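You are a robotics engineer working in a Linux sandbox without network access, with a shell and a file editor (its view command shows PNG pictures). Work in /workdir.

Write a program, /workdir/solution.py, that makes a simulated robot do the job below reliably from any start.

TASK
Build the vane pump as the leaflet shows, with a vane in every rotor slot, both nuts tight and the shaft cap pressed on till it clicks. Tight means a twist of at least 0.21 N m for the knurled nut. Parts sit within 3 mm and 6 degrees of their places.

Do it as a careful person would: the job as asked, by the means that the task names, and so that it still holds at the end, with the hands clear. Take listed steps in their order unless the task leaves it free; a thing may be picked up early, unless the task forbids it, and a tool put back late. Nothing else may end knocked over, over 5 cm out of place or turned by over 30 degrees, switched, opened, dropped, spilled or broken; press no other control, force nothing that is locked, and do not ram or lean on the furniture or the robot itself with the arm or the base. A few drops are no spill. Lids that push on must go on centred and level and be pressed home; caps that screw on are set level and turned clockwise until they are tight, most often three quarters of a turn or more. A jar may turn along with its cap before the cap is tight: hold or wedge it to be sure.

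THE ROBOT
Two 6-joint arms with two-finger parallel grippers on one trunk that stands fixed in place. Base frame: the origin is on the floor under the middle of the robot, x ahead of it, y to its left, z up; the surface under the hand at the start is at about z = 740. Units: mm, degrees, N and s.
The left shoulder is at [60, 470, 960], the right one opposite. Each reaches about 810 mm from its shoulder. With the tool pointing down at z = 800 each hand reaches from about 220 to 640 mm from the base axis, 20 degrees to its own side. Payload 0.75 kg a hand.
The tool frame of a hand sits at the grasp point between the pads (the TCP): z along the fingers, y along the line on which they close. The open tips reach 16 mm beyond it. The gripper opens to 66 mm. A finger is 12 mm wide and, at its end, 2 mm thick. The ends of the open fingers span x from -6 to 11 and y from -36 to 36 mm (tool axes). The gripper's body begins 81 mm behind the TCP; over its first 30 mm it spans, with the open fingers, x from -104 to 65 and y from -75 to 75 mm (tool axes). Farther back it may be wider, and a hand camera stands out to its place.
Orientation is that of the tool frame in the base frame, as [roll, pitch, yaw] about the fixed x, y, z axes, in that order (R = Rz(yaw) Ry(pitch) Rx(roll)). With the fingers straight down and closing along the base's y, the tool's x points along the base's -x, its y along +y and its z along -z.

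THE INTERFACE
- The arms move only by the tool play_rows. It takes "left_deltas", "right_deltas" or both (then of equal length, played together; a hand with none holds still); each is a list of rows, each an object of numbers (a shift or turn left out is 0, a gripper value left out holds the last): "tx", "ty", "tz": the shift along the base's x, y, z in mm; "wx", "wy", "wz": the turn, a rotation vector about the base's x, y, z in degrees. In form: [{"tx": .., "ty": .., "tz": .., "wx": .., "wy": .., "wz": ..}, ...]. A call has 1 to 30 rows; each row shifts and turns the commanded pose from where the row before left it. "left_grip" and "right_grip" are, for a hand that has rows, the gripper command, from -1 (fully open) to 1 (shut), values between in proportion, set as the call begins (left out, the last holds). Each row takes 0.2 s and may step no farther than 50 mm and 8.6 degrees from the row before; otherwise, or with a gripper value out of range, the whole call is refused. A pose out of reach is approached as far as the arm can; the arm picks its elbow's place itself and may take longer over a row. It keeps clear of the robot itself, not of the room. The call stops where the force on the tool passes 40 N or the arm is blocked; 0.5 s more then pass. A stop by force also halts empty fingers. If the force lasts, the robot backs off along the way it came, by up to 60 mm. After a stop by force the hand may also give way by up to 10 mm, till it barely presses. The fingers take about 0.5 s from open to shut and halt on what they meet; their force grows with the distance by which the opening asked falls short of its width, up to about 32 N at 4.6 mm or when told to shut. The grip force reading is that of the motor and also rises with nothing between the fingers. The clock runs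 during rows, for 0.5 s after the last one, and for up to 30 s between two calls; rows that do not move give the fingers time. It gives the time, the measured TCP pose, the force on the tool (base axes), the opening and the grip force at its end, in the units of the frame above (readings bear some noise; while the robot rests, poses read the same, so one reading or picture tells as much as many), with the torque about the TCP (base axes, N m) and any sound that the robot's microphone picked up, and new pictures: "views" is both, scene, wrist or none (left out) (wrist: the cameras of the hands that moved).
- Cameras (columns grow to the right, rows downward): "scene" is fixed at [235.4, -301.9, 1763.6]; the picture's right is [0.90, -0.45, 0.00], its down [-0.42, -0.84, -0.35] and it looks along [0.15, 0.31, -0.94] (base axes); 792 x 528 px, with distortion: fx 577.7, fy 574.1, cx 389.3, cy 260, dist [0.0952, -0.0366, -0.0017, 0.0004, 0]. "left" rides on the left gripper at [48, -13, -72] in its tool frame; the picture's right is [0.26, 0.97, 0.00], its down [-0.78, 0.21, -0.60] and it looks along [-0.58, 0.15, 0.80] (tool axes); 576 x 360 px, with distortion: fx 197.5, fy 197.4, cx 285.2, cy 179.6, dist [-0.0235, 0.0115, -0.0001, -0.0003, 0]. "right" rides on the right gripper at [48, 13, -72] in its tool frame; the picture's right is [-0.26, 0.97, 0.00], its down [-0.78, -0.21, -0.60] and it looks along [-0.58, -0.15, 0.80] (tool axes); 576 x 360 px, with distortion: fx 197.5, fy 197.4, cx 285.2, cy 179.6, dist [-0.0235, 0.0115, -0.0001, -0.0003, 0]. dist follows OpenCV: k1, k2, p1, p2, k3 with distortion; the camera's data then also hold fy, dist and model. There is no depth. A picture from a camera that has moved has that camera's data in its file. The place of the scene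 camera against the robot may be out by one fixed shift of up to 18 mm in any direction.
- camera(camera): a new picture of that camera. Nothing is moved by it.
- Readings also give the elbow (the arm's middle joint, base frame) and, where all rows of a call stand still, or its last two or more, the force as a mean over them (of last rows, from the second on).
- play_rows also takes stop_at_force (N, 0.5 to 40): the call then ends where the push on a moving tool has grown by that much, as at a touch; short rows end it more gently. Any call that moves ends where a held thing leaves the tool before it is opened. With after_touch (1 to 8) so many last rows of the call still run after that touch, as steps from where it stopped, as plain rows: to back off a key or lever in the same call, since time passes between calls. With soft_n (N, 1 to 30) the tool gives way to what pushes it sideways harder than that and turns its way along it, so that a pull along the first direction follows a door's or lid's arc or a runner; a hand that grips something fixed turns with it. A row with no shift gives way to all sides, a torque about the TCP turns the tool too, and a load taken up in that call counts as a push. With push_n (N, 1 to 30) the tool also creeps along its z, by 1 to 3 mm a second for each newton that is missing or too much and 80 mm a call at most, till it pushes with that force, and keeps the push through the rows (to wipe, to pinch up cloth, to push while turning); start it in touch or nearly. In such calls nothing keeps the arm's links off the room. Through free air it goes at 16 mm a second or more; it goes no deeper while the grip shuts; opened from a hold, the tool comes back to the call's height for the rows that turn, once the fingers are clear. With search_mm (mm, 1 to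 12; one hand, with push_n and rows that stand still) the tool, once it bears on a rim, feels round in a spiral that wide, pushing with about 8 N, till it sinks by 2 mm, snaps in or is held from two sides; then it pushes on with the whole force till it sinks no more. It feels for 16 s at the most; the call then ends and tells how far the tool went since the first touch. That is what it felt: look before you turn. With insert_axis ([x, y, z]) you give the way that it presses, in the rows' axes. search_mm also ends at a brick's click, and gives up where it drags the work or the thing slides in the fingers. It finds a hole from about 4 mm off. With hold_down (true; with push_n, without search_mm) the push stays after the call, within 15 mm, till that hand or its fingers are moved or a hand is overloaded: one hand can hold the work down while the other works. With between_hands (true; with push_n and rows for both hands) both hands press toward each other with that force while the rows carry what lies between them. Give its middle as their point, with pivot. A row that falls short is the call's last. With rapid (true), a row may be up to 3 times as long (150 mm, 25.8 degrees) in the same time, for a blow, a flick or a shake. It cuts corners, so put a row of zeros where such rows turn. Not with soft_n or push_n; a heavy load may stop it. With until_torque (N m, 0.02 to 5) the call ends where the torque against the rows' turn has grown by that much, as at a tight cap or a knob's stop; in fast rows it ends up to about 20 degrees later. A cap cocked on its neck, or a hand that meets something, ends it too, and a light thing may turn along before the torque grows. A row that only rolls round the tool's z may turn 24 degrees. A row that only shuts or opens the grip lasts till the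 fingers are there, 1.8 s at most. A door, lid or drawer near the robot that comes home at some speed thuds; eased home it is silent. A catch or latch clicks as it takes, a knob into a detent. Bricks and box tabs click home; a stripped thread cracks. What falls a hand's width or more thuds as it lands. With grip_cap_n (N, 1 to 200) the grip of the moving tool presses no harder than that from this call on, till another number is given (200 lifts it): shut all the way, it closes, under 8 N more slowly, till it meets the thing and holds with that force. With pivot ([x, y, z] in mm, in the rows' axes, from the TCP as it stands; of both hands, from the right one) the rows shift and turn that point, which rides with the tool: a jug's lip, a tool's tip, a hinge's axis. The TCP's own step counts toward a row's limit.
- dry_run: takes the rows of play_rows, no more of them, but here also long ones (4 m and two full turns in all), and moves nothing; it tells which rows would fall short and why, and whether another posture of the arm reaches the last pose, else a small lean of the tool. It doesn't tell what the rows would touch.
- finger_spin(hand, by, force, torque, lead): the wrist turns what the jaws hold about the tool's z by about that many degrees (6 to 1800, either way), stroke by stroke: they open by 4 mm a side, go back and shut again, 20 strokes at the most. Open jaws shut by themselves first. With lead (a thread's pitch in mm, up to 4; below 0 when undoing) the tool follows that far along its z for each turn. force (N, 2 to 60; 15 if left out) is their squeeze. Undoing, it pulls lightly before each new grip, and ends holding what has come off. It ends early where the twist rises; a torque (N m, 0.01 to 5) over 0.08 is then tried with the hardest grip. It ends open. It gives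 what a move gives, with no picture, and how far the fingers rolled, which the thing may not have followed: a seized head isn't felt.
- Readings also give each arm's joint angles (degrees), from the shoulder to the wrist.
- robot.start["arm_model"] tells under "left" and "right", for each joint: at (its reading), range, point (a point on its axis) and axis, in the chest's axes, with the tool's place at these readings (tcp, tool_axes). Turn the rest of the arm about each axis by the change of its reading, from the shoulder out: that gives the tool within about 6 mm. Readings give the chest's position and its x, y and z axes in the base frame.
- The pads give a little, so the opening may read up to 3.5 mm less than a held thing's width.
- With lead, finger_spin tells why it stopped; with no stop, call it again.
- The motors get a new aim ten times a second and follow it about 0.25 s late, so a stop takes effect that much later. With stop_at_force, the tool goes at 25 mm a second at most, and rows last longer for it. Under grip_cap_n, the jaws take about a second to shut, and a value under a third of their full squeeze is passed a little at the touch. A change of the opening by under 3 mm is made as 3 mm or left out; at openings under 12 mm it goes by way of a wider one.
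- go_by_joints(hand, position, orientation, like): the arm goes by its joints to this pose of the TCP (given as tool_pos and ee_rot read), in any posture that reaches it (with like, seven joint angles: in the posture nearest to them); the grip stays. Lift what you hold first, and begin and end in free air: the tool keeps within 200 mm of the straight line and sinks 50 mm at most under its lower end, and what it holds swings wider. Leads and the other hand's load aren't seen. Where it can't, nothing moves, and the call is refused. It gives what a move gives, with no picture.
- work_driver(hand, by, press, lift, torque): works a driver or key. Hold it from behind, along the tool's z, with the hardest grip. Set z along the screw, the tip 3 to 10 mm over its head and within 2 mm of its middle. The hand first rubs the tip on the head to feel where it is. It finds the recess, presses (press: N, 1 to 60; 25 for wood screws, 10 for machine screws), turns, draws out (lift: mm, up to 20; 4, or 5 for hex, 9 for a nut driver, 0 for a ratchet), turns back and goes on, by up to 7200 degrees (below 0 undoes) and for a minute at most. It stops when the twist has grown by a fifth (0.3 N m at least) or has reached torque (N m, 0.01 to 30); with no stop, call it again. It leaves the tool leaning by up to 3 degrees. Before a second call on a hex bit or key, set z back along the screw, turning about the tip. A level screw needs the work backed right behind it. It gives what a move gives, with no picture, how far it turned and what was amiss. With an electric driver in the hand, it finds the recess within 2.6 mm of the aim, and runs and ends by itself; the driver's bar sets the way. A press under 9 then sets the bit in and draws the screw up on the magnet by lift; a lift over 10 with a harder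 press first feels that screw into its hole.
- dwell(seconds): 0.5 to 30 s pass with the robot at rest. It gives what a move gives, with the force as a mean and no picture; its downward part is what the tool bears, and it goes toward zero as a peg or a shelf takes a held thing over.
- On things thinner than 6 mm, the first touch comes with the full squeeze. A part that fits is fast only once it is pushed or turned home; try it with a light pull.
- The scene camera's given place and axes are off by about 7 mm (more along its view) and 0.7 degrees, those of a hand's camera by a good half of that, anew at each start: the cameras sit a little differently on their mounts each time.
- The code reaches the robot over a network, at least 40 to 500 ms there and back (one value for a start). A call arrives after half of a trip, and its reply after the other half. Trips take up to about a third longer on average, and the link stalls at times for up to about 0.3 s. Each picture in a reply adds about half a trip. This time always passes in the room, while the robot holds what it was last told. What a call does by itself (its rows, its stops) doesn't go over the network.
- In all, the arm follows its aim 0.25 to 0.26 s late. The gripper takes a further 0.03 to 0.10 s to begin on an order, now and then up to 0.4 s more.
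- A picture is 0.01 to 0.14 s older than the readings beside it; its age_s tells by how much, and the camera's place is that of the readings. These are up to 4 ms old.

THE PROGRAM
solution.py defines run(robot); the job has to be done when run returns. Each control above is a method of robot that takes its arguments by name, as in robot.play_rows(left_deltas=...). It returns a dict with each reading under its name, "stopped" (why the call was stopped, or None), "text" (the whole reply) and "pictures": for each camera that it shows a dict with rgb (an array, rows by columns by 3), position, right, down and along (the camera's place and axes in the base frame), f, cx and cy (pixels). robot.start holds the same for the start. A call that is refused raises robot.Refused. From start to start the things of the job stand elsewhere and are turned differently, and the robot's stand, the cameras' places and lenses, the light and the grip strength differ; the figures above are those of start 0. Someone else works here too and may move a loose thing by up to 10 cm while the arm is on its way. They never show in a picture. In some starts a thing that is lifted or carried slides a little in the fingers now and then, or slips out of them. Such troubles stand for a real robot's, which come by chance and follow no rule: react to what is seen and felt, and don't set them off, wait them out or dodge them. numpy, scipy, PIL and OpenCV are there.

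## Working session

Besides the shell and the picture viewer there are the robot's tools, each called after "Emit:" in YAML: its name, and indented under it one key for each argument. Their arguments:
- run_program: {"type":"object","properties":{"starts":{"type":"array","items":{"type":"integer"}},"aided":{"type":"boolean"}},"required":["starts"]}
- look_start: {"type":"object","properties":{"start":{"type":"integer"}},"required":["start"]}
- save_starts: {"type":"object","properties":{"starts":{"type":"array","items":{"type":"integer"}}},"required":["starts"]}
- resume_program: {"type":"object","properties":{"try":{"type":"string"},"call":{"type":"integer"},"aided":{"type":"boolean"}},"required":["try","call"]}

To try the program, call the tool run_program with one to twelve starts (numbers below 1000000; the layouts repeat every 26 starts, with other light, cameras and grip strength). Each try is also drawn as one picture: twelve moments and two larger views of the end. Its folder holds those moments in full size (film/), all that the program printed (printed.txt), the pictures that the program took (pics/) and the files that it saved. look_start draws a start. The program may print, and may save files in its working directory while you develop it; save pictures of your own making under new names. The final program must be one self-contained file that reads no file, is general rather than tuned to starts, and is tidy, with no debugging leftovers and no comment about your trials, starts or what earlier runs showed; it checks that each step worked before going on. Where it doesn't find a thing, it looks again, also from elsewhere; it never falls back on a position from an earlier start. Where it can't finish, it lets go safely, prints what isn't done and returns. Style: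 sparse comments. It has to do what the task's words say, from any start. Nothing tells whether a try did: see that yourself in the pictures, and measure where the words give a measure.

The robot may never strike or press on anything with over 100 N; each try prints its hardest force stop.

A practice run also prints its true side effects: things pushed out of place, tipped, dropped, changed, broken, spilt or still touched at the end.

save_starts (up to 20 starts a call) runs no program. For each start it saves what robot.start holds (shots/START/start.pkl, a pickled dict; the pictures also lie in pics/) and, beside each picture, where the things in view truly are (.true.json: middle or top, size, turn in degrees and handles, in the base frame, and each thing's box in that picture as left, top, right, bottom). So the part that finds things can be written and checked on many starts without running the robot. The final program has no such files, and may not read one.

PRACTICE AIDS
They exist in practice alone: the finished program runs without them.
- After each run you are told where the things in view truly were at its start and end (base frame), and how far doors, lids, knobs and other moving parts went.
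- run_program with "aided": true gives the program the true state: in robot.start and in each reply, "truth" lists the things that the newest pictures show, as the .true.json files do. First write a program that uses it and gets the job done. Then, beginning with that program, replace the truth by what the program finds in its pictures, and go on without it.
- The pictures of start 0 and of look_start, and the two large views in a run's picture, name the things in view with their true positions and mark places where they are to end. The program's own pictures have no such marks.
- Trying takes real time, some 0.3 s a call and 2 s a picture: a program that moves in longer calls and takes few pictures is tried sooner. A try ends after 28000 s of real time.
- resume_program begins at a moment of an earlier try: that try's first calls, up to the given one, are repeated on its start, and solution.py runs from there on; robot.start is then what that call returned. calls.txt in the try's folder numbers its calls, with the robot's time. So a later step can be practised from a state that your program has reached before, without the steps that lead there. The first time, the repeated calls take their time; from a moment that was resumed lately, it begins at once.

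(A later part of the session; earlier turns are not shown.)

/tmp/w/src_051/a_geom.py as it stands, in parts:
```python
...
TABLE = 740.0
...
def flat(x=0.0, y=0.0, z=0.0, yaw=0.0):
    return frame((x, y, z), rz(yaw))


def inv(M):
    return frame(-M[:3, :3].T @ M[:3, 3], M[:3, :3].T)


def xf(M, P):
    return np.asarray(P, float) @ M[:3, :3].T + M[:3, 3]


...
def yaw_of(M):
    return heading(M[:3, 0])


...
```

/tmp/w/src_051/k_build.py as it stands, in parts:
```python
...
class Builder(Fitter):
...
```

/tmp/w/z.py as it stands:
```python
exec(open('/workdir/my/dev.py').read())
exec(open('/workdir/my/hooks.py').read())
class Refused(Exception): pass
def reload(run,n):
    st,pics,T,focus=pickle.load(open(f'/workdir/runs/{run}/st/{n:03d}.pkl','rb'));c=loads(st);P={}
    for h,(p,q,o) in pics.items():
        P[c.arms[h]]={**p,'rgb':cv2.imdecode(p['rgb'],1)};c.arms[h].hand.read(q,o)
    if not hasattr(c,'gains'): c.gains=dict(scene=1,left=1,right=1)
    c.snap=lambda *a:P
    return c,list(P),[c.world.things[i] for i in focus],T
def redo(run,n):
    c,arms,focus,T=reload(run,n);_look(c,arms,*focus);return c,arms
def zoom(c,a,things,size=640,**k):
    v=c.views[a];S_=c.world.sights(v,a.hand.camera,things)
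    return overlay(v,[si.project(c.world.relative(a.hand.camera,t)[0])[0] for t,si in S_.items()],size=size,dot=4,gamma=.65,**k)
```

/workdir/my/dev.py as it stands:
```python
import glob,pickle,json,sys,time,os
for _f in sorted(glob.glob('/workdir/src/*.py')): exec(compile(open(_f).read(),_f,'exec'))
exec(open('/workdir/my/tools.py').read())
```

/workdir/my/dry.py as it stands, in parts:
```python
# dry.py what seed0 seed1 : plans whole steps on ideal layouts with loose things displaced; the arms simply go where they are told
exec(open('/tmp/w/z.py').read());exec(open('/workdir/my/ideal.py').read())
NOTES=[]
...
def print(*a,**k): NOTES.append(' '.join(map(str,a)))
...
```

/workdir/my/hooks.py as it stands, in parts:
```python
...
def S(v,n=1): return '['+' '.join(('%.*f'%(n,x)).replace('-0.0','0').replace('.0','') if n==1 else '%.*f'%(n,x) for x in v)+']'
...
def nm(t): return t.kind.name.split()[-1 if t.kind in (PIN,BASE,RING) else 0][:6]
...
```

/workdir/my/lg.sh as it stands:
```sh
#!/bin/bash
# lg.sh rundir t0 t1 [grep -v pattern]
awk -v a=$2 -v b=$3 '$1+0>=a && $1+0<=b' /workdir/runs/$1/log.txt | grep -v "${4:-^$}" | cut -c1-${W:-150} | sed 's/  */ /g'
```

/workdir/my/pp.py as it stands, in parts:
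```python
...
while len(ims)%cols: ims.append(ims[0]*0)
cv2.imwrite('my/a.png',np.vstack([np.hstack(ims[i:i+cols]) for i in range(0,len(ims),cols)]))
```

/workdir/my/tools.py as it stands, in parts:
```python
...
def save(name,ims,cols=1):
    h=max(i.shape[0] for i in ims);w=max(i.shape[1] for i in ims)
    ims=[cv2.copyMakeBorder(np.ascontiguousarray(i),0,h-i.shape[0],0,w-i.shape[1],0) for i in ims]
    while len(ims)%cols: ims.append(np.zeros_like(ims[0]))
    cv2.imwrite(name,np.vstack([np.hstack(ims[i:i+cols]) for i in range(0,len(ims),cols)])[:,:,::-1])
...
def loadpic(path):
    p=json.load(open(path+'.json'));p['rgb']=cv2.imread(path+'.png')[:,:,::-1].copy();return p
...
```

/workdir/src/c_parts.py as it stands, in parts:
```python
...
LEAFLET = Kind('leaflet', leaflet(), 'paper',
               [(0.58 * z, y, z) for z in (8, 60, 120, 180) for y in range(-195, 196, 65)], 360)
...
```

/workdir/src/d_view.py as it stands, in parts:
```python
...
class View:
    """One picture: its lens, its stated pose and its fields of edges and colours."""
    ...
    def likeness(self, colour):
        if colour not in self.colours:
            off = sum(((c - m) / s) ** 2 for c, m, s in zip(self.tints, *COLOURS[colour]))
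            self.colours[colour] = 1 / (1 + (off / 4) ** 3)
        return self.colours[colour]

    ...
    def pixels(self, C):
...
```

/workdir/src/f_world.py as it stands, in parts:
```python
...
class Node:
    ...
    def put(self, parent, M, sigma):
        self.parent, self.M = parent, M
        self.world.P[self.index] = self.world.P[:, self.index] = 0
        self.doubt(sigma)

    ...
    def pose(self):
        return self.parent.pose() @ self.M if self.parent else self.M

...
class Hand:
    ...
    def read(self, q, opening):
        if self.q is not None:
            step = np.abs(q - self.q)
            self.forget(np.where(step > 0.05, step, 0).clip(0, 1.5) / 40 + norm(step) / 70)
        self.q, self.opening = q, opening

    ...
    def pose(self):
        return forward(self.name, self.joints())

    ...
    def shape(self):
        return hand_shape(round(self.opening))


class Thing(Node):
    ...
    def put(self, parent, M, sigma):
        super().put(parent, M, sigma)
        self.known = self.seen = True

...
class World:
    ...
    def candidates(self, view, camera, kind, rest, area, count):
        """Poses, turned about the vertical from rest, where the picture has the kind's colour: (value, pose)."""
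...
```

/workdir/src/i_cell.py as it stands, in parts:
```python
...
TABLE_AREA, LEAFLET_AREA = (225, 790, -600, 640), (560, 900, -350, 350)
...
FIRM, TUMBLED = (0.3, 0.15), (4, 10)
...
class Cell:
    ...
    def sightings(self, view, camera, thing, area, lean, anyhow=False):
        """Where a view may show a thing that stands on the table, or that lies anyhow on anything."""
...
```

```bash
cd /workdir; for d in runs/052_*; do echo $d; grep -E "KNOWN" $d/log.txt | sed "s/[(),']//g" | cut -c1-260; grep -E "Traceback|FAILED|Trouble|stuck|FAKE|slid" $d/log.txt | cut -c1-150; cat $d/printed.txt | head -5; done; W=170 my/lg.sh 052_start158 120 280 | grep -v " mv " | head -90
```

```text
runs/052_start1016
 140.9 KNOWN [body [481 98 801] tray [566 -191 753] board [473 383 749] leafle [769 191 869] ring [568 515 757] cover [335 249 748] cap [368 166 748] nut [273 65 751] nut [307 2 751]]
runs/052_start1019
  74.0 KNOWN [body [479 96 801] tray [456 -202 753] board [479 378 749] leafle [767 122 868] ring [399 481 761] cover [572 116 758] cap [512 -18 748] nut [350 53 751] nut [487 200 751]]
runs/052_start1021
  73.2 KNOWN [body [477 -47 802] tray [570 -251 753] board [535 243 749] leafle [794 -74 869] ring [401 315 761] cover [339 135 754] cap [502 -442 748] nut [293 -359 751] nut [305 -198 751]]
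runs/052_start158
 110.0 KNOWN [body [476 92 802] tray [568 -194 753] board [469 382 749] leafle [874 285 868] ring [565 512 758] cover [330 250 748] cap [358 159 748] nut [311 -0 751] nut [275 64 751]]
 137.3 FAKE jam
 145.3 FAKE jam
 153.5 FAKE jam
 161.2 FAKE jam
 168.3 PRINT fitting dowel pin 1: the dowel pin is stuck
 200.6    slid? [2.3 -1.4 0.3 0.8 1.3 0] 0.64 0.71 -1.5
 203.3    slid? [-1.8 1 0 -0.7 -1.2 0] 0.66 0.59 -1.2
runs/052_start160
 127.9 KNOWN [body [530 -56 801] tray [564 -282 753] board [573 263 749] leafle [784 -152 869] ring [407 118 751] cover [654 391 759] cap [465 -432 748] nut [392 -72 751] nut [512 71 751]]
runs/052_start18
  94.2 KNOWN [body [471 -47 801] tray [524 -252 753] board [378 192 749] leafle [778 12 869] ring [301 350 756] cover [436 292 763] cap [658 -253 748] nut [407 -446 751] nut [341 -42 751]]
runs/052_start207
 156.0 KNOWN [body [477 -55 801] tray [538 -345 753] board [521 245 749] leafle [798 -7 869] ring [404 178 755] cover [570 419 754] cap [689 -324 748] nut [303 -384 751] nut [271 -269 751]]
 179.3 FAKE jam
 188.0 FAKE jam
runs/052_start21
 205.1 KNOWN [body [525 -54 802] tray [556 -280 753] board [459 244 749] leafle [840 42 869] ring [480 50 757] cover [577 323 759] cap [567 -437 748] nut [387 -272 751] nut [617 -126 751]]
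runs/052_start221
 188.7 KNOWN [body [481 44 801] tray [600 -224 753] board [486 339 749] leafle [791 138 869] ring [567 80 757] cover [408 441 761] cap [247 -32 751] nut [384 -288 751] nut [490 -51 755]]
runs/052_start241
  63.9 KNOWN [body [477 -53 801] tray [573 -257 753] board [535 241 749] leafle [794 -75 869] ring [403 315 760] cover [337 137 751] cap [508 -448 748] nut [308 -207 751] nut [298 -368 751]]
runs/052_start251
 139.8 KNOWN [body [519 6 802] tray [594 -205 752] board [449 261 749] leafle [836 14 869] ring [417 50 757] cover [489 376 760] cap [429 -36 748] nut [363 -172 751] nut [310 -305 751]]
runs/052_start257
 153.2 KNOWN [body [479 0 802] tray [427 -218 753] board [561 296 749] leafle [811 31 869] ring [494 425 759] cover [339 178 752] cap [607 -230 748] nut [322 -2 751] nut [604 -92 751]]
 126.8 look 10 r[2.5 2.7 7.7] tray:0.88/81 pin:0.57/33
 129.9 look 11 r[-0.6 0.3 1.8] tray:0.87/107 pin:0.65/43
 134.0 look 12 r[0.2 0.2 1] tray:0.81/120 pin:0.64/46
 136.5 grip r 0 -> 4.3 [-0.1 0.4 -0.3]
 137.3 look 13 r[0.2 0 0.3] pin:0.68/32 held [39.1 -0.2 48.2] t0.5 inB [231.7 175.7 -52 -33.2]
 137.3 FAKE jam
 139.2 look 14 r[0 0.2 0] pin:0.73/31 held [39 -0.3 48.2] t0.9 inB [231.8 175.6 -51.9 -33.1]
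 145.3 FAKE jam
 147.3 look 15 r[0.4 0.1 0.6] pin:0.64/32 held [38.9 -0.3 48.4] t1.0 inB [231.6 175.2 -51.3 -33]
 153.5 FAKE jam
 155.2 look 16 r[1.3 0.5 1.2] pin:0.63/34 held [39.3 -0.5 48.2] t1.5 inB [231.2 175.4 -48.8 -33]
 161.2 FAKE jam
 163.1 look 17 r[0.4 0.1 1] pin:0.64/34 held [39.4 -0.5 48.2] t2.2 inB [231.8 174.8 -49.4 -33.5]
 166.3 grip r 24 -> 23.7 [0 0 0]
 168.3 PRINT fitting dowel pin 1: the dowel pin is stuck
 171.5 look 18 r[0.5 0.2 2.4] tray:0.85/109
 171.5 direct 0.8 detour inf
 177.0 look 19 r[0.2 0.2 0.9] tray:0.84/87 pin:0.72/27
 180.0 look 20 r[0.4 0.1 0.9] tray:0.83/107 pin:0.69/37
 183.4 look 21 r[0.1 0 0.3] tray:0.85/124 pin:0.71/40
 186.7 grip r 0 -> 4.6 [0.3 0.6 0.7]
 187.5 look 22 r[0 0.1 0.3] pin:0.63/26 held [27.3 -0.3 55.2] t1.1 inB [233 173.4 -51.5 -33.2]
 190.4 look 23 r[0.1 0 0.3] pin:0.64/40 held [25.8 -0.5 56.4] t0.6 inB [232.8 173.2 -17.3 -33.2]
 195.4 look 24 r[-1.7 -0.5 -2.5] body:0.65/270 pin:0.73/41 held [25.9 -0.3 56.3] t0.8 inB [41.9 -19 27.7 -9.8]
 200.6 slid? [2.3 -1.4 0.3 0.8 1.3 0] 0.64 0.71 -1.5
 200.6 look 25 r[0.3 1.1 -0.1] l[0.8 0.6 0.5] body:0.70/527 pin:0.78/70 held [28 -0.2 54.9] t1.1 inB [43.8 -20.5 27.5 -10]
 203.3 slid? [-1.8 1 0 -0.7 -1.2 0] 0.66 0.59 -1.2
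 203.3 look 26 r[1.2 -0.2 0.7] l[0.1 0.1 0.1] body:0.70/544 pin:0.73/71 held [26.6 0 54.4] t0.4 inB [34.1 -13.5 13.6 -9.9]
 206.1 look 27 r[0.2 0.6 0] l[0 0 0] body:0.69/530 pin:0.72/74 held [26.4 0.1 54.7] t0.4 inB [33.4 -14.4 3 -10.1]
 208.9 look 28 r[-0.1 0.2 -0.2] l[-0.1 0 -0.1] body:0.69/521 pin:0.70/72 held [26.4 0.2 54.6] t0.5 inB [35.6 -12.9 1.1 -10]
 212.1 look 29 r[0.4 0.2 0.1] l[0 0 0.1] body:0.70/517 pin:0.67/61 held [26.6 0.4 54.6] t0.4 inB [34.6 -13.1 -4.4 -10.1]
 212.1 off [-0.4 -0.2 7.6 -0.4 0.2 -0.1]
 215.2 look 30 r[0 0.3 0.1] l[0 0 0] body:0.69/507 pin:0.66/51 held [26.7 0.8 54.7] t0.6 inB [34.5 -13.3 -11.2 -10.1]
 215.2 off [-0.5 -0.4 0.8 -0.4 -0.2 -0.1]
 217.6 grip r 13 -> 12.6 [0 0 0]
 220.1 look 31 r[-0.1 -0.3 -0.4] l[-0.1 0 0] body:0.71/533 pin:0.66/67
 220.1 seated [0.1 0.1 -0.6 0.3 0.1 0] 0.66 TRUE [467 65 818] yaw -92 tilt 0
 220.1 direct 0.0 detour inf
 234.0 look 32 l[2.2 0.7 -0.7] body:0.74/330 pin:0.71/22
 237.4 look 33 l[0.4 -0.3 -0.1] body:0.75/358 pin:0.67/31
 242.9 look 34 l[0.3 0.2 0.6] body:0.74/411 pin:0.69/37
 244.7 grip l 0 -> 4.6 [0.5 0.2 -0.2]
 245.5 look 35 l[0 -0.1 0] pin:0.70/25 held [10.5 0.4 60.9] t0.1 inB [34.9 -12.7 -11.6 -10]
 248.4 look 36 l[0 0.2 -0.8] pin:0.67/34 held [10.3 0.2 61] t0.6 inB [34 -13.5 20.6 -10.1]
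 252.5 look 37 l[0 0 0.4] body:0.79/343 pin:0.71/35 held [10.3 0.2 61.1] t0.6 inB [-35.1 11.8 26.4 -0.1]
 257.7 look 38 l[-0.1 0.3 0.3] r[-1.9 1.9 1.4] body:0.74/578 pin:0.69/46 held [10 0.3 61.4] t0.5 inB [-35.2 12.3 27 -0.1]
 260.3 look 39 l[0.3 0 0.2] r[-0.1 -0.2 0.2] body:0.73/596 pin:0.65/53 held [9.9 0.3 61.8] t0.2 inB [-35.6 14.6 12.6 0.3]
 262.8 look 40 l[-0.3 0 -0.1] r[-0.1 0.1 0] body:0.72/611 pin:0.69/57 held [9.7 0.4 61.8] t0.4 inB [-34.1 12.7 4.5 -0.2]
 265.8 look 41 l[0.1 0.2 -0.1] r[-0.1 0 -0.1] body:0.72/614 pin:0.71/57 held [9.8 0.4 62] t0.2 inB [-36.2 12.8 2.3 -0.2]
 268.7 look 42 l[-0.1 0 0.1] r[0 -0.1 0.1] body:0.72/599 pin:0.71/58 held [9.8 0.4 62.1] t0.2 inB [-34.9 13.3 1.1 -0.2]
 271.9 look 43 l[0.2 0 0.4] r[-0.1 0.1 0] body:0.71/600 pin:0.70/47 held [9.4 0.4 62.3] t0.3 inB [-35.1 12.8 -3.7 0]
 271.9 off [-0.1 -0.2 8.3 0.3 -0.2 0]
 275.1 look 44 l[-0.2 0 -0.1] r[0 0 0.1] body:0.69/578 pin:0.71/42 held [8.7 0.4 62.8] t0.7 inB [-35.1 12.8 -9.9 0.1]
 275.1 off [-0.1 -0.2 2.1 0.5 -0.5 0.1]
 277.5 grip l 13 -> 12.6 [-0.2 0.2 0.2]
 280.0 look 45 l[0 0.4 -0.5] r[0 -0.1 -0.1] body:0.75/579 pin:0.71/50
 280.0 seated [-0.1 0 -0.6 0.3 0.1 0] 0.71 TRUE [493 135 818] yaw -83 tilt 0
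 280.0 === checkpoint s00 call 156 cpu 40
 280.0 === checkpoint end call 156 cpu 40
```

```bash
cd /workdir; cat src/j_hands.py
```

```text
# ---------------------------------------------------------------- picking and fitting

Plan = collections.namedtuple('Plan', 'cost arm hold grip seat', defaults=(np.inf, None, None, None, None))
EASY = 1.3
HOVER = 28.0
PROBES = (0, 2, -2, 3.5, -3.5, 0, 1, -1)


@dataclasses.dataclass(eq=False)
class Seat:
    """Where a thing belongs, on a parent or on the table.

    entries are the heights above it at which the thing meets something; it is let go at the height end.
    It comes down from the side that drift points to. ways are its choices of price, lean and end."""
    parent: Thing
    M: np.ndarray
    entries: tuple = (0,)
    end: float = 0.0
    drift: tuple = (0, 0, 0)
    lean: tuple = (0, 0, 0)
    ways: tuple = ()

    def pose(self, height=0.0):
        shift = UP * height + np.multiply(self.drift, max(height - self.entries[0] - 4, 0))
        return (self.parent.pose() if self.parent else np.eye(4)) @ moved(self.M, np.r_[shift, self.lean])

    def turned(self, M):
        return dataclasses.replace(self, M=self.M @ M)

    def choices(self):
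        return [(price, dataclasses.replace(self, lean=lean, end=end)) for price, lean, end in self.ways] or [(0, self)]

    def offset(self, thing):
        """How a thing lies against the seat: shift and turn in the axes of a level seat."""
        M = inv(self.parent.pose()) @ thing.pose() if self.parent else thing.pose()
        return local_delta(self.M, moved(M, -np.r_[0, 0, 0, self.lean]))

    def holds(self, thing, height=2.8):
        """Whether a thing is in line with the seat and at most a height above it."""
        off = self.offset(thing)
        return thing.known and norm(off[:2]) < 3.5 and -4 < off[2] < height


def approach_way(pose):
    """The direction nearest to straight up that keeps a thing midway between the fingers."""
    way = UP - pose[:3, 1] * pose[2, 1]
    return way / norm(way)


def pairing(pick, place, hold):
    """Cost of each grip at the pick, with the best like side for it at the place."""
    barred = np.where((TILTS < hold.tilts[0]) | (TILTS > hold.tilts[1]), np.inf, 0)
    return pick + place.min(-3, keepdims=True) + np.maximum(10 - TILTS, 0) / 60 + barred + hold.price


class Fitter(Cell):
    def __init__(self, robot):
        super().__init__(robot)
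        self.seats, self.begun, self.shunned = {}, {}, collections.Counter()

    def pick_costs(self, arm, thing, pose, hold, more=Body()):
        """Costs by skew, like side, azimuth and tilt; more is something else that is in the way."""
        grips, room = grip_poses(thing.kind, hold), self.room(thing) + more
        return np.array([price + pose_costs(arm.name, pose @ skew @ grips, 45 * UP, thing.kind.weight, room,
                                            hold.wide, hold.width)
                         for price, skew in skews(thing.kind, hold)])

    def place_costs(self, arm, kind, seat, hold, room):
        """Costs by the seat's choice, like side, azimuth and tilt."""
        return np.array([price + pose_costs(arm.name, way.pose(way.end) @ grip_poses(kind, hold),
                                            (way.pose(way.entries[0] + HOVER) - way.pose(way.end))[:3, 3], kind.weight,
                                            room, hold.width - 1, hold.loose) for price, way in seat.choices()])

    def places(self, thing, seat):
        """The costs of putting a thing on a seat, by arm and hold."""
        room = self.room(thing)
        return {(arm, hold): self.place_costs(arm, thing.kind, seat, hold, room) + self.shunned[thing, arm, hold]
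                for arm in self.arms.values() for hold in thing.kind.holds
                if (not hold.spare if seat.parent else hold.suits(thing.pose()))}

    def plan(self, thing, seat, places=None, pose=None, former=Plan()):
        """How a thing is best taken from pose to its seat, which is turned to suit the grip."""
        kind, best, pose = thing.kind, Plan(), thing.pose() if pose is None else pose
        for (arm, hold), place in (places or self.places(thing, seat)).items():
            if place.min() + hold.price >= best.cost + 0.3 or not hold.suits(pose):
                continue
            cost = pairing(self.pick_costs(arm, thing, pose, hold), place.min(0), hold)
            grips = grip_poses(kind, hold)
            askew = np.array([skew @ grips for _, skew in skews(kind, hold)])
            if former.arm is arm:
                cost -= 0.3 * (np.abs(askew - former.grip).max((-2, -1)) < 1e-6)
            i = np.unravel_index(cost.argmin(), cost.shape)
            if cost[i] < best.cost:
                way, side = np.unravel_index(place[..., i[2], i[3]].argmin(), place.shape[:2])
                turned = seat.choices()[way][1].turned(grips[side, i[2], i[3]] @ inv(grips[i[1:]]))
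                best = Plan(cost[i], arm, hold, askew[i], turned)
        return best

    def free_spots(self, thing, rest, period):
        """Poses for a thing in a rest on free parts of the table, and how cramped each is."""
        points = np.array(grid(range(280, 601, 40), range(-400, 401, 40), [TABLE]), float)
        reach = xf(rest, thing.kind.shape.skin)[:, 0].max()
        gaps = np.min([s.distance(points + UP * 8) for s in self.room(thing).solids], 0) - reach
        yaws = range(0, period or 1, 20)
        return (np.array([flat(*p, yaw) @ rest for p in points[gaps > 22] for yaw in yaws]),
                np.repeat(crowding(gaps[gaps > 22], 22, 110), len(yaws)))

    def layover(self, thing, rest, seat, places):
        """The cost of changing the grip at a free spot of the table, and that spot."""
        kind = thing.kind
        spots, cramped = self.free_spots(thing, rest, kind.period if tilt_of(rest) < 45 else 360)
        legs = np.full((2, len(spots)), np.inf)
        for arm, hold in itertools.product(self.arms.values(), kind.holds):
            first, second = hold.suits(thing.pose()), (arm, hold) in places and hold.suits(rest)
            clear = above_ground(kind, hold, rest)
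            if clear.any() and (first or second):
                there = np.full((len(spots), *clear.shape), np.inf, np.float32)
                grips = grip_poses(kind, hold)[clear]
                there[:, clear] = pose_costs(arm.name, spots[:, None] @ grips, 45 * UP, kind.weight)
                if first:
                    pick = self.pick_costs(arm, thing, thing.pose(), hold).min(0)
                    legs[0] = np.minimum(legs[0], pairing(pick, there, hold).min((1, 2, 3)))
                if second:
                    legs[1] = np.minimum(legs[1], pairing(there, places[arm, hold].min(0), hold).min((1, 2, 3)))
        hoped, best = legs.sum(0), (np.inf, None)
        for i in np.argsort(hoped + 0.7 * cramped + norm(spots[:, :3, 3] - thing.middle(), axis=1) / 2000)[:90:3]:
            if hoped[i] < best[0] - 0.25:
                spot = Seat(None, spots[i])
                cost = self.plan(thing, spot).cost + self.plan(thing, seat, places, spots[i]).cost
                best = min(best, (cost, spot), key=lambda b: b[0])
        return best

    def over(self, thing, grip, height):
        pose = thing.pose() @ grip
        return shifted(pose, approach_way(pose) * height)

    def confirm(self, arm, thing):
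        self.look([arm], thing)
        if thing.score < 0.38:
            thing.unsettle(1.5, 0, 0, 2)
            arm.hand.loosen()
            thing.size = 0.0
            if not self.world.observe(self.views[arm], arm.hand.camera, [thing], 0.48):
                raise Trouble(f'the {thing.kind.name} is not where it was')

    def reach_round(self, arm, thing, grip, clear):
        """Lowers the open fingers round a thing, starting over whenever one of them lands on it."""
        for _ in range(3):
            self.confirm(arm, thing)
            arm.line(self.over(thing, grip, clear - 3), 3)
            arm.trim(self.over(thing, grip, clear - 3), across=1.2, height=3)
            arm.line(self.over(thing, grip, 1.5), 5, free=False)
            self.look([arm], thing)
            arm.trim(self.over(thing, grip, 0.5), across=1.3, tries=2, free=False)
            if (arm.pose() - self.over(thing, grip, 0))[2, 3] < 3.5:
                return True
            arm.line(self.over(thing, grip, clear + 3), 4, free=False)
            thing.unsettle(1.5, 0, 0, 1.5)
        return False

    def grasp(self, thing, seat, places=None):
        """Takes hold of a thing for its seat: the arm, and the seat turned to suit the grip."""
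        kind, plan, root, places = thing.kind, Plan(), thing.root(), places or self.places(thing, seat)
        for _ in range(4):
            former, plan = plan, self.plan(thing, seat, places, former=plan)
            _, arm, hold, grip, turned = plan
            if not arm:
                raise Trouble(f'no hand can take the {kind.name} to its place')
            clear = kind.depth(hold) + 6
            back = self.over(thing, grip, clear + 10) @ flat(8, 0, -35)
            if former.arm is arm and norm(delta(arm.pose(), back)) < 25:
                break
            self.travel(arm, back)
            if root is not self.base:
                root.unsettle(2.1, *np.multiply(LEANS.get(root.kind, (0, 0)), 0.7), 1)
            self.confirm(arm, thing)
            if not self.identify(arm, thing):
                raise Trouble(f'the {kind.name} is not the plate that lies there')
        self.make_room(arm, [self.over(thing, grip, h) for h in (0, 40)])
        arm.line(self.over(thing, grip, clear), 10, wait=1, **arm.fingers(hold.wide))
        arrived = self.reach_round(arm, thing, grip, clear)
        if arrived and hold.height < 1:
            arm.line(self.over(thing, grip, -2), 2, free=False)
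        if arrived:
            arm.grip(0, 4)
        if not arrived or not arm.spans(hold.width):
            arm.grip(hold.wide)
            self.shunned.update({(thing, arm, h): 0.5 for h in (kind.holds if not arrived else [hold])})
            raise Trouble(f'the fingers missed the {kind.name}')
        arm.take_up(thing, hold)
        self.look([arm])
        return arm, turned

    def pick(self, thing, seat, places=None):
        """Grasps a thing and lifts it, easing it out if it jams in its hole."""
        place = thing.parent, thing.M
        arm, seat = self.grasp(thing, seat, places)
        self.begun.pop(thing, None)
        start = arm.pose()
        for tries in range(4):
            if tries:
                arm.line(start, 4, free=False)
                arm.sway(start, raised(start, 20), thing.M[:3, 3], 0.5 * tries, pace=1)
            arm.line(raised(start, 40), 8)
            self.see_load([arm])
            if (arm.pose() - start)[2, 3] > 20:
                return arm, seat
        arm.line(start, 4, free=False)
        self.shunned[thing, arm, arm.hold] += 0.7
        thing.put(*place, IN_PLACE)
        self.release(arm, arm.hold.wide)
        arm.line(raised(start, 40), 8)
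        raise Trouble(f'the {thing.kind.name} is stuck')

    def see_load(self, eyes, *focus, jolt=1.0):
        """Looks, and checks that the first of the hands still has its load."""
        arm = eyes[0]
        if not arm.spans(arm.hold.width):
            raise Trouble(f'the {arm.load.kind.name} has slipped from the fingers')
        self.look(eyes, *focus, jolt=jolt)

    def topple(self, plate):
        """Pushes a plate that stands on its long edge over onto its foot, and finds it again."""
        push = -45 * plate.pose()[:3, 2] * (1, 1, 0)
        starts = flat(*(plate.middle() - 0.6 * push)[:2], TABLE) @ pinches(SWEEP, 46).reshape(-1, 4, 4)
        costs = {arm: pose_costs(arm.name, starts, 35 * UP, 0, self.room(), 0, 0)
                 + pose_costs(arm.name, frame(push) @ starts, 35 * UP, 0, self.room(plate), 0, 0)
                 for arm in self.arms.values()}
        arm = min(costs, key=lambda a: costs[a].min())
        if costs[arm].min() == np.inf:
            raise Trouble(f'no hand can lay the {plate.kind.name} flat')
        start = starts[costs[arm].argmin()]
        self.travel(arm, raised(start, 35))
        arm.grip(0, 4)
        for shift in (0 * push, push, push + 35 * UP):
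            arm.line(shifted(start, shift), 5, free=False)
        arm.grip(OPEN)
        plate.put(None, shifted(plate.pose(), push), np.zeros(6))
        self.locate(plate)

    def lay_handy(self, thing, seat, places, anyway=False):
        """Moves a thing to a free spot of the table if one grip will not take it to its seat."""
        kind, slender = thing.kind, thing.kind in SLENDER
        if not thing.known or (self.plan(thing, seat, places).cost > EASY and thing.root() is thing
                               and not self.borne_out(thing)):
            self.locate(thing)
        if kind in PLATES and abs(thing.pose()[2, 1]) > 0.8:
            self.topple(thing)
        for relaid in range(2):
            cost = np.inf if anyway else self.plan(thing, seat, places).cost
            detour, spot = (np.inf, None) if slender or cost <= EASY else self.layover(thing, UPRIGHT, seat, places)
            log('direct %.1f detour %.1f' % (cost, detour))
            if relaid or tilt_of(thing.pose()) < 45 or min(cost, detour) < 7:
                break
            upright = {(arm, hold): np.where(above_ground(kind, hold, UPRIGHT), 0, np.inf)[None]
                       for arm in self.arms.values() for hold in kind.holds}
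            price, side = self.layover(thing, kind.rests[1], seat, places if slender else upright)
            log('relay %.1f' % price)
            if not side or price > min(cost, detour) + 3:
                break
            self.set_down(*self.pick(thing, side))
        if detour + (1.0 if kind is VANE else 0.6) < cost:
            self.set_down(*self.pick(thing, spot))

    def fetch(self, thing, seat):
        places = self.places(thing, seat)
        self.lay_handy(thing, seat, places)
        return self.pick(thing, seat, places)

    def watch(self, worker, target, poses):
        """Brings the other hand's camera to where it sees target from another side than the worker's does."""
        arm = self.other(worker)
        views = np.r_[arm.pose()[None], viewpoints(arm.name, target, (135, 175, 230), (12, 25, 40, 55))]
        eyes = views[:, :3, 3] + views[:, :3, :3] @ CAMERA[arm.name][:3, 3]
        rays = (eyes - target) / norm(eyes - target, axis=1)[:, None]
        own = xf(poses[0], CAMERA[worker.name][:3, 3]) - target
        q = inverse(arm.name, views)
        cost = (strain(q) + 1.5 * (rays[:, :2] @ own[:2] / norm(own[:2])) ** 2 + norm(eyes - target, axis=1) / 150
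                + 0.8 * (rays[:, 2] - 0.45) ** 2 + np.nan_to_num(np.abs(q - arm.hand.joints())).max(1) / 500)
        C = xf(inv(arm.hand.camera.pose()), target)
        cost[0] += -0.25 if abs(C[0]) < 0.7 * C[2] and -0.6 * C[2] < C[1] < 0.15 * C[2] else np.inf
        busy = sum((arm_body(worker, pose) for pose in poses), self.room())
        screens = hand_body(worker.hand.opening, None, poses[0], 1.5).solids + self.room().solids
< truncated lines 284-285 >
...gh[0], 20) if worker.load else 10
        marks = target + np.array(grid((-r, r), (-r, r), (3, 10, 18)))
        order = np.argsort(cost)[:min((cost < np.inf).sum(), 260)]
        if len(order):
            cost[order] += 2 * crowding(hand_body(arm.hand.opening).clearance(views[order], busy), 8, 25)
        for i in order:
            cost[i] += 3 * (hidden(screens, eyes[i], marks) | hidden(fingers, lens, xf(inv(views[i]), marks))).mean()
        for i in sorted(order, key=lambda i: cost[i])[:4]:
            if cost[i] < np.inf and (i == 0 or self.go(arm, views[i])):
                return [worker, arm]
        self.make_room(worker, poses)
        return [worker]

    def above(self, arm, seat, height):
        """Tool pose that has the load at a height above its seat."""
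        return seat.pose(height) @ inv(arm.load.M)

    def aim_at(self, seat, height, eyes):
        arm = eyes[0]
        for _ in range(3):
            off = seat.offset(arm.load)
            if norm(off[:2]) < 0.7 and norm(off[3:]) < 0.43 * arm.load.kind.slant and abs(off[2] - height) < 2:
                break
            arm.trim(self.above(arm, seat, height), arm.load.M[:3, 3], 0.7, 2, 2)
            self.see_load(eyes, seat.parent)

    def line_up(self, arm, seat, later=()):
        """Brings the load to above where it enters, and returns its hand and the one that watches."""
        entry = seat.entries[0]
        self.travel(arm, self.above(arm, seat, entry + HOVER))
        self.see_load([arm], seat.parent)
        poses = [self.above(arm, seat, h) for h in (entry + 3, seat.end, entry + 40)]
        eyes = self.watch(arm, seat.pose(entry)[:3, 3], poses + list(later))
        self.begun[arm.load] = seat
        self.see_load(eyes, seat.parent)
        for height, step in ((11, 8), (4, 3)):
            arm.line(self.above(arm, seat, entry + height), step)
            self.see_load(eyes, seat.parent)
        self.aim_at(seat, entry + 3, eyes)
        return eyes

    def probes(self, thing, seat):
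        """The seat, shifted to and fro along the line on which the thing's place over it is least sure."""
        M, A = self.world.relative(seat.parent, thing)
        J = M[:2, :3] @ A[:3]
        spreads, ways = np.linalg.eigh(J @ self.world.P @ J.T)
        way = np.r_[ways[:, 1], 0] * np.clip(2 * np.sqrt(spreads[1]), 0.6, 1)
        log('   probes %.2f' % np.sqrt(spreads[1]), S(way))
        return (dataclasses.replace(seat, M=shifted(seat.M, way * shift)) for shift in PROBES)

    def lower(self, seat, eyes):
        """Works the load down to where it is let go, backing off wherever it catches."""
        arm, stalls, tries, slack, probes = eyes[0], 0, 0, 0.0, None
        thing = arm.load
        off = seat.offset(thing)
        while off[2] > seat.end + 1:
            height = off[2]
            ahead = max([e for e in seat.entries if e < height + 4], default=-np.inf)
            step = 4.5 if height < ahead + 4 else min(max(height - ahead - 2, 4.5), 14)
            start, goal = (self.above(arm, seat, h - slack) for h in (height, max(height - step, seat.end - 2)))
            twist = 0.6 * stalls * bool(thing.kind.period)
            arm.sway(start, goal, thing.M[:3, 3], 0.8 + 0.5 * stalls, twist, step / 6.5)
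            if seat.parent is self.rotor:
                self.rotor.doubt((0.05, 0.05, 0, 0, 0, 1))
            self.see_load(eyes, seat.parent, jolt=3)
            off = seat.offset(thing)
            log('   off', S(off))
            stalls, slack = (stalls + 1, min(slack + 2.5, 7.5)) if height - off[2] < 1.2 else (0, slack / 2)
            perched = norm(off[:2]) > 1.2 and any(abs(off[2] - e) < 2 for e in seat.entries)
            askew = norm(off[3:5]) > thing.kind.slant
            grace = 1 if not stalls else 1.5 if seat.end > 15 else 2.8
            if off[2] < seat.end + grace and not perched and (seat.end > 0 or not askew):
                break
            if stalls > (0 if perched else 2) or askew:
                stalls, tries, slack = 0, tries + 1, slack / 3
                if tries > len(PROBES):
                    raise Trouble(f'the {thing.kind.name} does not go in')
                if thing.kind in SMALL and off[2] > seat.entries[0] - 2.5 and not perched:
                    probes = probes or self.probes(thing, seat)
                    seat = next(probes)
                back = min(off[2] + 5 + 4 * askew * (tries - 1), max(off[2], seat.entries[0]) + 5)
                arm.line(self.above(arm, seat, back), 3, free=False)
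                self.see_load(eyes, seat.parent, jolt=3)
                self.aim_at(seat, back - 1, eyes)
                off = seat.offset(thing)

    def release(self, arm, opening):
        arm.drop()
        arm.relax()
        arm.grip(opening)

    def flush(self, vane, eyes):
        """Whether a steep view has a vane's colour in its slot and none round about; None without such a view."""
        marks = grid((-3, 0, 3), [0], [0]) + grid((-3, 1, 5), (-5.5, 5.5), [0]) + grid((-9, 11.5), [0], [0])
        points = xf(vane.pose() @ flat(z=22.4), marks)
        for arm in eyes:
            view, camera = self.views[arm], arm.hand.camera
            C, ray = xf(inv(camera.pose()), points), camera.pose()[:3, 3] - points[1]
            shown = view.shows(C) & ~hidden(self.world.solids_but(camera, VANE, RING, ROTOR), np.zeros(3), C)
            if ray[2] > 0.5 * norm(ray) and norm(ray) < 200 and shown[:3].sum() > 1 and shown[3:].sum() > 4:
                brown = view.sample(view.likeness('brown'), C) > 0.8
                log('   flush', arm.name, shown * 1, brown * 1)
                return brown[:3][shown[:3]].mean() > 0.6 and (brown & shown)[3:].sum() < 2
        return None

    def on_seat(self, thing, seat, eyes):
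        """Whether the latest pictures, or more of them, have a thing on its seat."""
        if seat.parent is not self.rotor:
            shown = thing.score > 0.35
            if shown and thing.score < 0.58:
                scores = (thing.score for _ in self.looks_round(thing.middle(), 135, thing))
                shown = next(scores, 1) > 0.45 or next(scores, 0) > 0.45
            return shown and seat.holds(thing) and norm(seat.offset(thing)[3:5]) < 2.5
        for arms in itertools.chain([eyes], ([arm] for arm in self.looks_round(seat.pose(22)[:3, 3], 125, self.base))):
            thing.M = seat.M
            if self.flush(thing, arms):
                return True
        return False

    def let_go(self, seat, eyes):
        """Leaves the load on its seat, and checks that it is there."""
        arm = eyes[0]
        thing, hold, seat = arm.load, arm.hold, dataclasses.replace(seat, lean=(0, 0, 0))
        left = inv(seat.parent.pose()) @ thing.pose()
        self.release(arm, hold.loose)
        thing.put(seat.parent, seat.M, (0.3, 0.3, 1.5, 0.7, 0.7, 1.5 * thing.oriented()))
        try:
            arm.line(raised(arm.pose(), thing.kind.depth(hold) + 25), 8)
            self.look(eyes, thing)
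            log('   seated', S(seat.offset(thing)), '%.2f' % thing.score, true_of(thing.kind.name, thing.middle()))
            if not self.on_seat(thing, seat, eyes):
                raise Trouble(f'the {thing.kind.name} is not on its seat')
        except Trouble:
            thing.put(seat.parent, left, IN_PLACE)
            raise
        self.fix(thing, seat)

    def fix(self, thing, seat):
        self.begun.pop(thing, None)
        thing.put(seat.parent, seat.M @ flat(yaw=seat.offset(thing)[5]), [0.2] * 5 + [0.7 * thing.oriented()])

    def put_in(self, arm, seat):
        eyes = self.line_up(arm, seat)
        self.lower(seat, eyes)
        self.let_go(seat, eyes)

    def set_down(self, arm, spot):
        thing, hold = arm.load, arm.hold
        self.make_room(arm, [self.above(arm, spot, 0)])
        self.travel(arm, self.above(arm, spot, 35))
        self.see_load([arm])
        for height in (8, 3, -2, -4):
            arm.line(self.above(arm, spot, height), 4, free=height > 5)
            if height < 0 and (thing.middle() - xf(spot.pose(height + 3), thing.kind.middle))[2] > 0:
                break
        thing.put(None, thing.kind.level(thing.pose(), TABLE), np.zeros(6))
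        thing.unsettle(3, *FIRM, 3)
        thing.fell = True
        self.release(arm, hold.wide)
        arm.line(raised(arm.pose(), thing.kind.depth(hold) + 35), 8)
        self.confirm(arm, thing)

    def threaded(self, thing):
        """Whether a thing has entered its seat so far that it stays there when it is let go."""
        return thing in self.begun and self.begun[thing].holds(thing, self.begun[thing].entries[0] - 4)

    def fit(self, thing, seat):
        """Takes a thing to its seat; a plate that has stuck on its way down is worked on from there."""
        if thing.root() is self.base and thing not in self.begun and norm((thing.pose() - seat.pose())[:3, 3]) < 3:
            return
        if seat.entries[0] < 32 or not self.threaded(thing):
            return self.put_in(*self.fetch(thing, seat))
        seat = self.begun[thing]
        arm, _ = self.grasp(thing, seat)
        eyes = self.watch(arm, thing.middle(), [arm.pose(), self.above(arm, seat, seat.end), raised(arm.pose(), 40)])
        self.lower(seat, eyes)
        self.let_go(seat, eyes)

    def holes(self, thing):
        """The free places in the tray and in the pump body that take a thing."""
        holes = [Seat(self.tray, M, (26 - M[2, 3],), 3) for kind, M in TRAY_PLACES if kind is thing.kind]
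        holes += [seat for part, seat in self.seats.items() if part is thing or part.kind is thing.kind is PIN]
        return [hole for hole in holes if not any(hole.holds(t) for t in self.world.known() if t is not thing)]

    def put_away(self, arm):
        """Leaves the load wherever that is easiest: a slender one in a hole, others on the table."""
        thing, hold, room, slender = arm.load, arm.hold, self.room(), arm.load.kind in SLENDER
        self.shunned[thing, arm, hold] += 0.7
        self.begun.pop(thing, None)
        spots, cramped = self.free_spots(thing, hold.rest, 360)
        spots[:, 2, 3] -= min(hand_body(hold.wide).clearance(spots[:1] @ inv(thing.M), Body())[0], 0)
        poses = spots @ inv(thing.M)
        easy = np.argsort(pose_costs(arm.name, poses, 45 * UP, arm.weight) + cramped)[:200]
        costs = cramped[easy] + pose_costs(arm.name, poses[easy], 45 * UP, arm.weight, room, hold.width, hold.wide)
        choices = [(costs[i] + 5 * slender, Seat(None, spots[easy[i]])) for i in np.argsort(costs)[:12:4]]
        for hole in self.holes(thing) * slender:
            seats = [hole.turned(flat(yaw=yaw)) for yaw in range(0, 360, thing.kind.period or 10)]
            poses = np.array([self.above(arm, seat, seat.end) for seat in seats])
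            costs = pose_costs(arm.name, poses, 60 * UP, arm.weight, room, hold.width, hold.loose)
            choices.append((costs.min() + 2 * (hole.parent is self.base), seats[costs.argmin()]))
        for cost, seat in sorted(choices, key=lambda c: c[0]):
            if cost < np.inf and self.go(arm, self.above(arm, seat, seat.entries[0] + 35)):
                return (self.put_in if seat.parent else self.set_down)(arm, seat)
        self.go_home(self.other(arm))
        raise Trouble(f'there is nowhere to leave the {thing.kind.name}')

    def free_hand(self, arm):
        """Takes a hand out of the work and leaves what it still holds in a safe place."""
        thing = arm.load
        if thing and not arm.spans(arm.hold.width):
            thing.put(None, thing.pose(), np.zeros(6))
            thing.known, thing.fell = False, True
            arm.drop()
        elif thing and self.threaded(thing):
            parent = self.begun[thing].parent
            thing.put(parent, inv(parent.pose()) @ thing.pose(), IN_PLACE)
            self.release(arm, arm.hold.loose)
        if not arm.load and arm.asked < arm.hand.opening:
            self.release(arm, arm.hand.opening + 8)
        foot = min(thing.pose()[2, 3], arm.pose()[2, 3] - 20) if arm.load else arm.pose()[2, 3] - 16
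        rise = min(BODY_TOP + 85 - foot, 85)
        clear = raised(arm.pose(), rise)
        if rise > 0 and norm((clear - self.base.pose())[:2, 3]) < 70 and arm.straight(clear) is not None:
            arm.line(clear, 5, free=False)
        if arm.load:
            self.put_away(arm)
        elif arm.hand.opening < 10:
            arm.grip(30)

    def found_in(self, thing, seat):
        """Looks whether a thing that was last over a seat has come down on it, or has stuck on its way there."""
        seat, last = dataclasses.replace(seat, lean=(0, 0, 0), drift=(0, 0, 0)), thing.pose()
        off, sigma = seat.offset(thing), np.array([1, 1, 1.5, 3, 3, 2 * bool(thing.kind.period)])
        heights = np.arange(0, np.clip(off[2], 0, seat.entries[0] + 3) + 2, 4)
        near = norm(off[:2]) < (12 if thing.kind in (PIN, VANE) else 45)
        guesses = [(seat.parent, raised(seat.M, height), sigma * (1 if height else 0.4)) for height in heights]
        scores, thing.known = np.zeros((0, len(heights))), False
        for arm in self.looks_round(seat.pose(thing.kind.height)[:3, 3], 130, seat.parent) if near else ():
            scores = np.vstack([scores, 0 * heights])
            for k, guess in enumerate(guesses):
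                thing.put(*guess)
                scores[-1, k] = (self.world.match(self.views[arm], arm.hand.camera, [thing]) or (None, 0.4))[1]
            log('   in', S(scores[-1], 2))
            thing.put(*guesses[0])
            if seat.parent is self.rotor and self.flush(thing, [arm]):
                self.fix(thing, seat)
                return True
            thing.known = False
        scores = scores.min(0, initial=min(len(scores), 1)) + 0.03 * (heights == 0)
        if scores.max() > (0.63 if seat.parent is self.rotor else 0.45):
            thing.put(*guesses[scores.argmax()])
            self.look([arm], thing)
            if seat.holds(thing) and self.on_seat(thing, seat, [arm]):
                self.fix(thing, seat)
                return True
            if seat.parent is not self.rotor or not seat.holds(thing):
                return True
        thing.put(None, last, np.zeros(6))
        thing.known, thing.fell = False, True
        return False

    def recover(self, thing):
        """Frees the hands after trouble with a thing, and finds out where it is."""
        for arm in self.arms.values():
            self.free_hand(arm)
        if thing in self.begun:
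            if self.found_in(thing, self.begun[thing]):
                return
            del self.begun[thing]
        elif thing.known and thing.root() is self.base and (thing.kind is not NUT or self.borne_out(thing)):
            return
        if thing.known or not any(self.found_in(thing, hole) for hole in self.holes(thing)):
            self.locate(thing)
        if not thing.parent and thing in self.seats and self.seats[thing].holds(thing):
            self.fix(thing, self.seats[thing])
```

```bash
cd /workdir; export OMP_NUM_THREADS=1; ls runs/052_start158/pics | grep scene.png; cat > /tmp/w/s158.py <<'E'
exec(open('/tmp/w/z.py').read())
log=lambda *a:print(*a)
R='runs/052_start158/pics/'
class Rob:
    Refused=Refused
    start=pickle.load(open('shots/2/start.pkl','rb'))
Rob.start['pictures']['scene']=loadpic(R+'000_scene')
ims=[]
for f in sorted(glob.glob(R+'*scene.png'))[1:4]:
    c=Builder(Rob);c.world.scene.put(None, View(Rob.start['pictures']['scene']).pose, (16, 16, 20, 0.7, 0.7, 0.7))
    v=View(loadpic(f[:-4]),c.gains['scene']);t=c.leaflet
    print([('%.2f'%s,S(p[:3,3],0),'%.0f'%yaw_of(p)) for s,p in c.world.candidates(v,c.world.scene,LEAFLET,flat(z=TABLE),LEAFLET_AREA,6)])
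    fs=c.sightings(v,c.world.scene,t,LEAFLET_AREA,FIRM)
    print(nm(t),[('%.2f'%s,S(p[:3,3],0),'%.0f'%yaw_of(p)) for s,p,_ in fs[:6]])
    im=np.uint8(v.rgb.clip(0,255)).copy()
    for u in v.pixels(xf(inv(c.world.scene.pose())@fs[0][1],LEAFLET.shape.P)).astype(int): cv2.circle(im,tuple(u),1,(255,0,255))
    ims.append(im)
ims.append(np.uint8(np.dstack([v.likeness('paper')*255]*3)))
save('my/a.png',ims,2)
E
rm -f my/a.png; python /tmp/w/s158.py
```

```text
000_scene.png
020_scene.png
024_scene.png
028_scene.png
035_scene.png
038_scene.png
042_scene.png
060_scene.png
[('0.59', '[781 166 740]', '-10'), ('0.53', '[731 126 740]', '-15'), ('0.52', '[776 126 740]', '-20'), ('0.48', '[696 111 740]', '-25'), ('0.48', '[876 281 740]', '-30'), ('0.48', '[846 241 740]', '-30')]
leafle [('0.27', '[889 295 700]', '-27'), ('0.26', '[868 277 745]', '-30'), ('0.24', '[714 129 724]', '-22'), ('0.20', '[810 193 717]', '-11'), ('0.18', '[816 164 706]', '-19'), ('0.16', '[741 137 730]', '-15')]
[('0.39', '[691 266 740]', '-10'), ('0.39', '[816 206 740]', '-30'), ('0.39', '[681 201 740]', '-10'), ('0.37', '[896 296 740]', '-25'), ('0.36', '[611 191 740]', '20'), ('0.36', '[666 131 740]', '-10')]
leafle [('0.55', '[659 178 760]', '-8'), ('0.37', '[672 246 757]', '-8'), ('0.31', '[645 101 762]', '-9'), ('0.22', '[611 192 739]', '23'), ('0.21', '[919 316 724]', '-28'), ('0.14', '[816 209 737]', '-31')]
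[('0.55', '[821 211 740]', '-30'), ('0.53', '[786 96 740]', '-5'), ('0.53', '[786 166 740]', '-5'), ('0.49', '[731 141 740]', '20'), ('0.48', '[766 201 740]', '-30'), ('0.48', '[876 281 740]', '-30')]
leafle [('0.41', '[908 375 608]', '-13'), ('0.25', '[867 275 746]', '-30'), ('0.23', '[821 217 737]', '-32'), ('0.21', '[791 206 684]', '15'), ('0.18', '[816 197 713]', '-4'), ('0.18', '[817 130 709]', '-2')]
```

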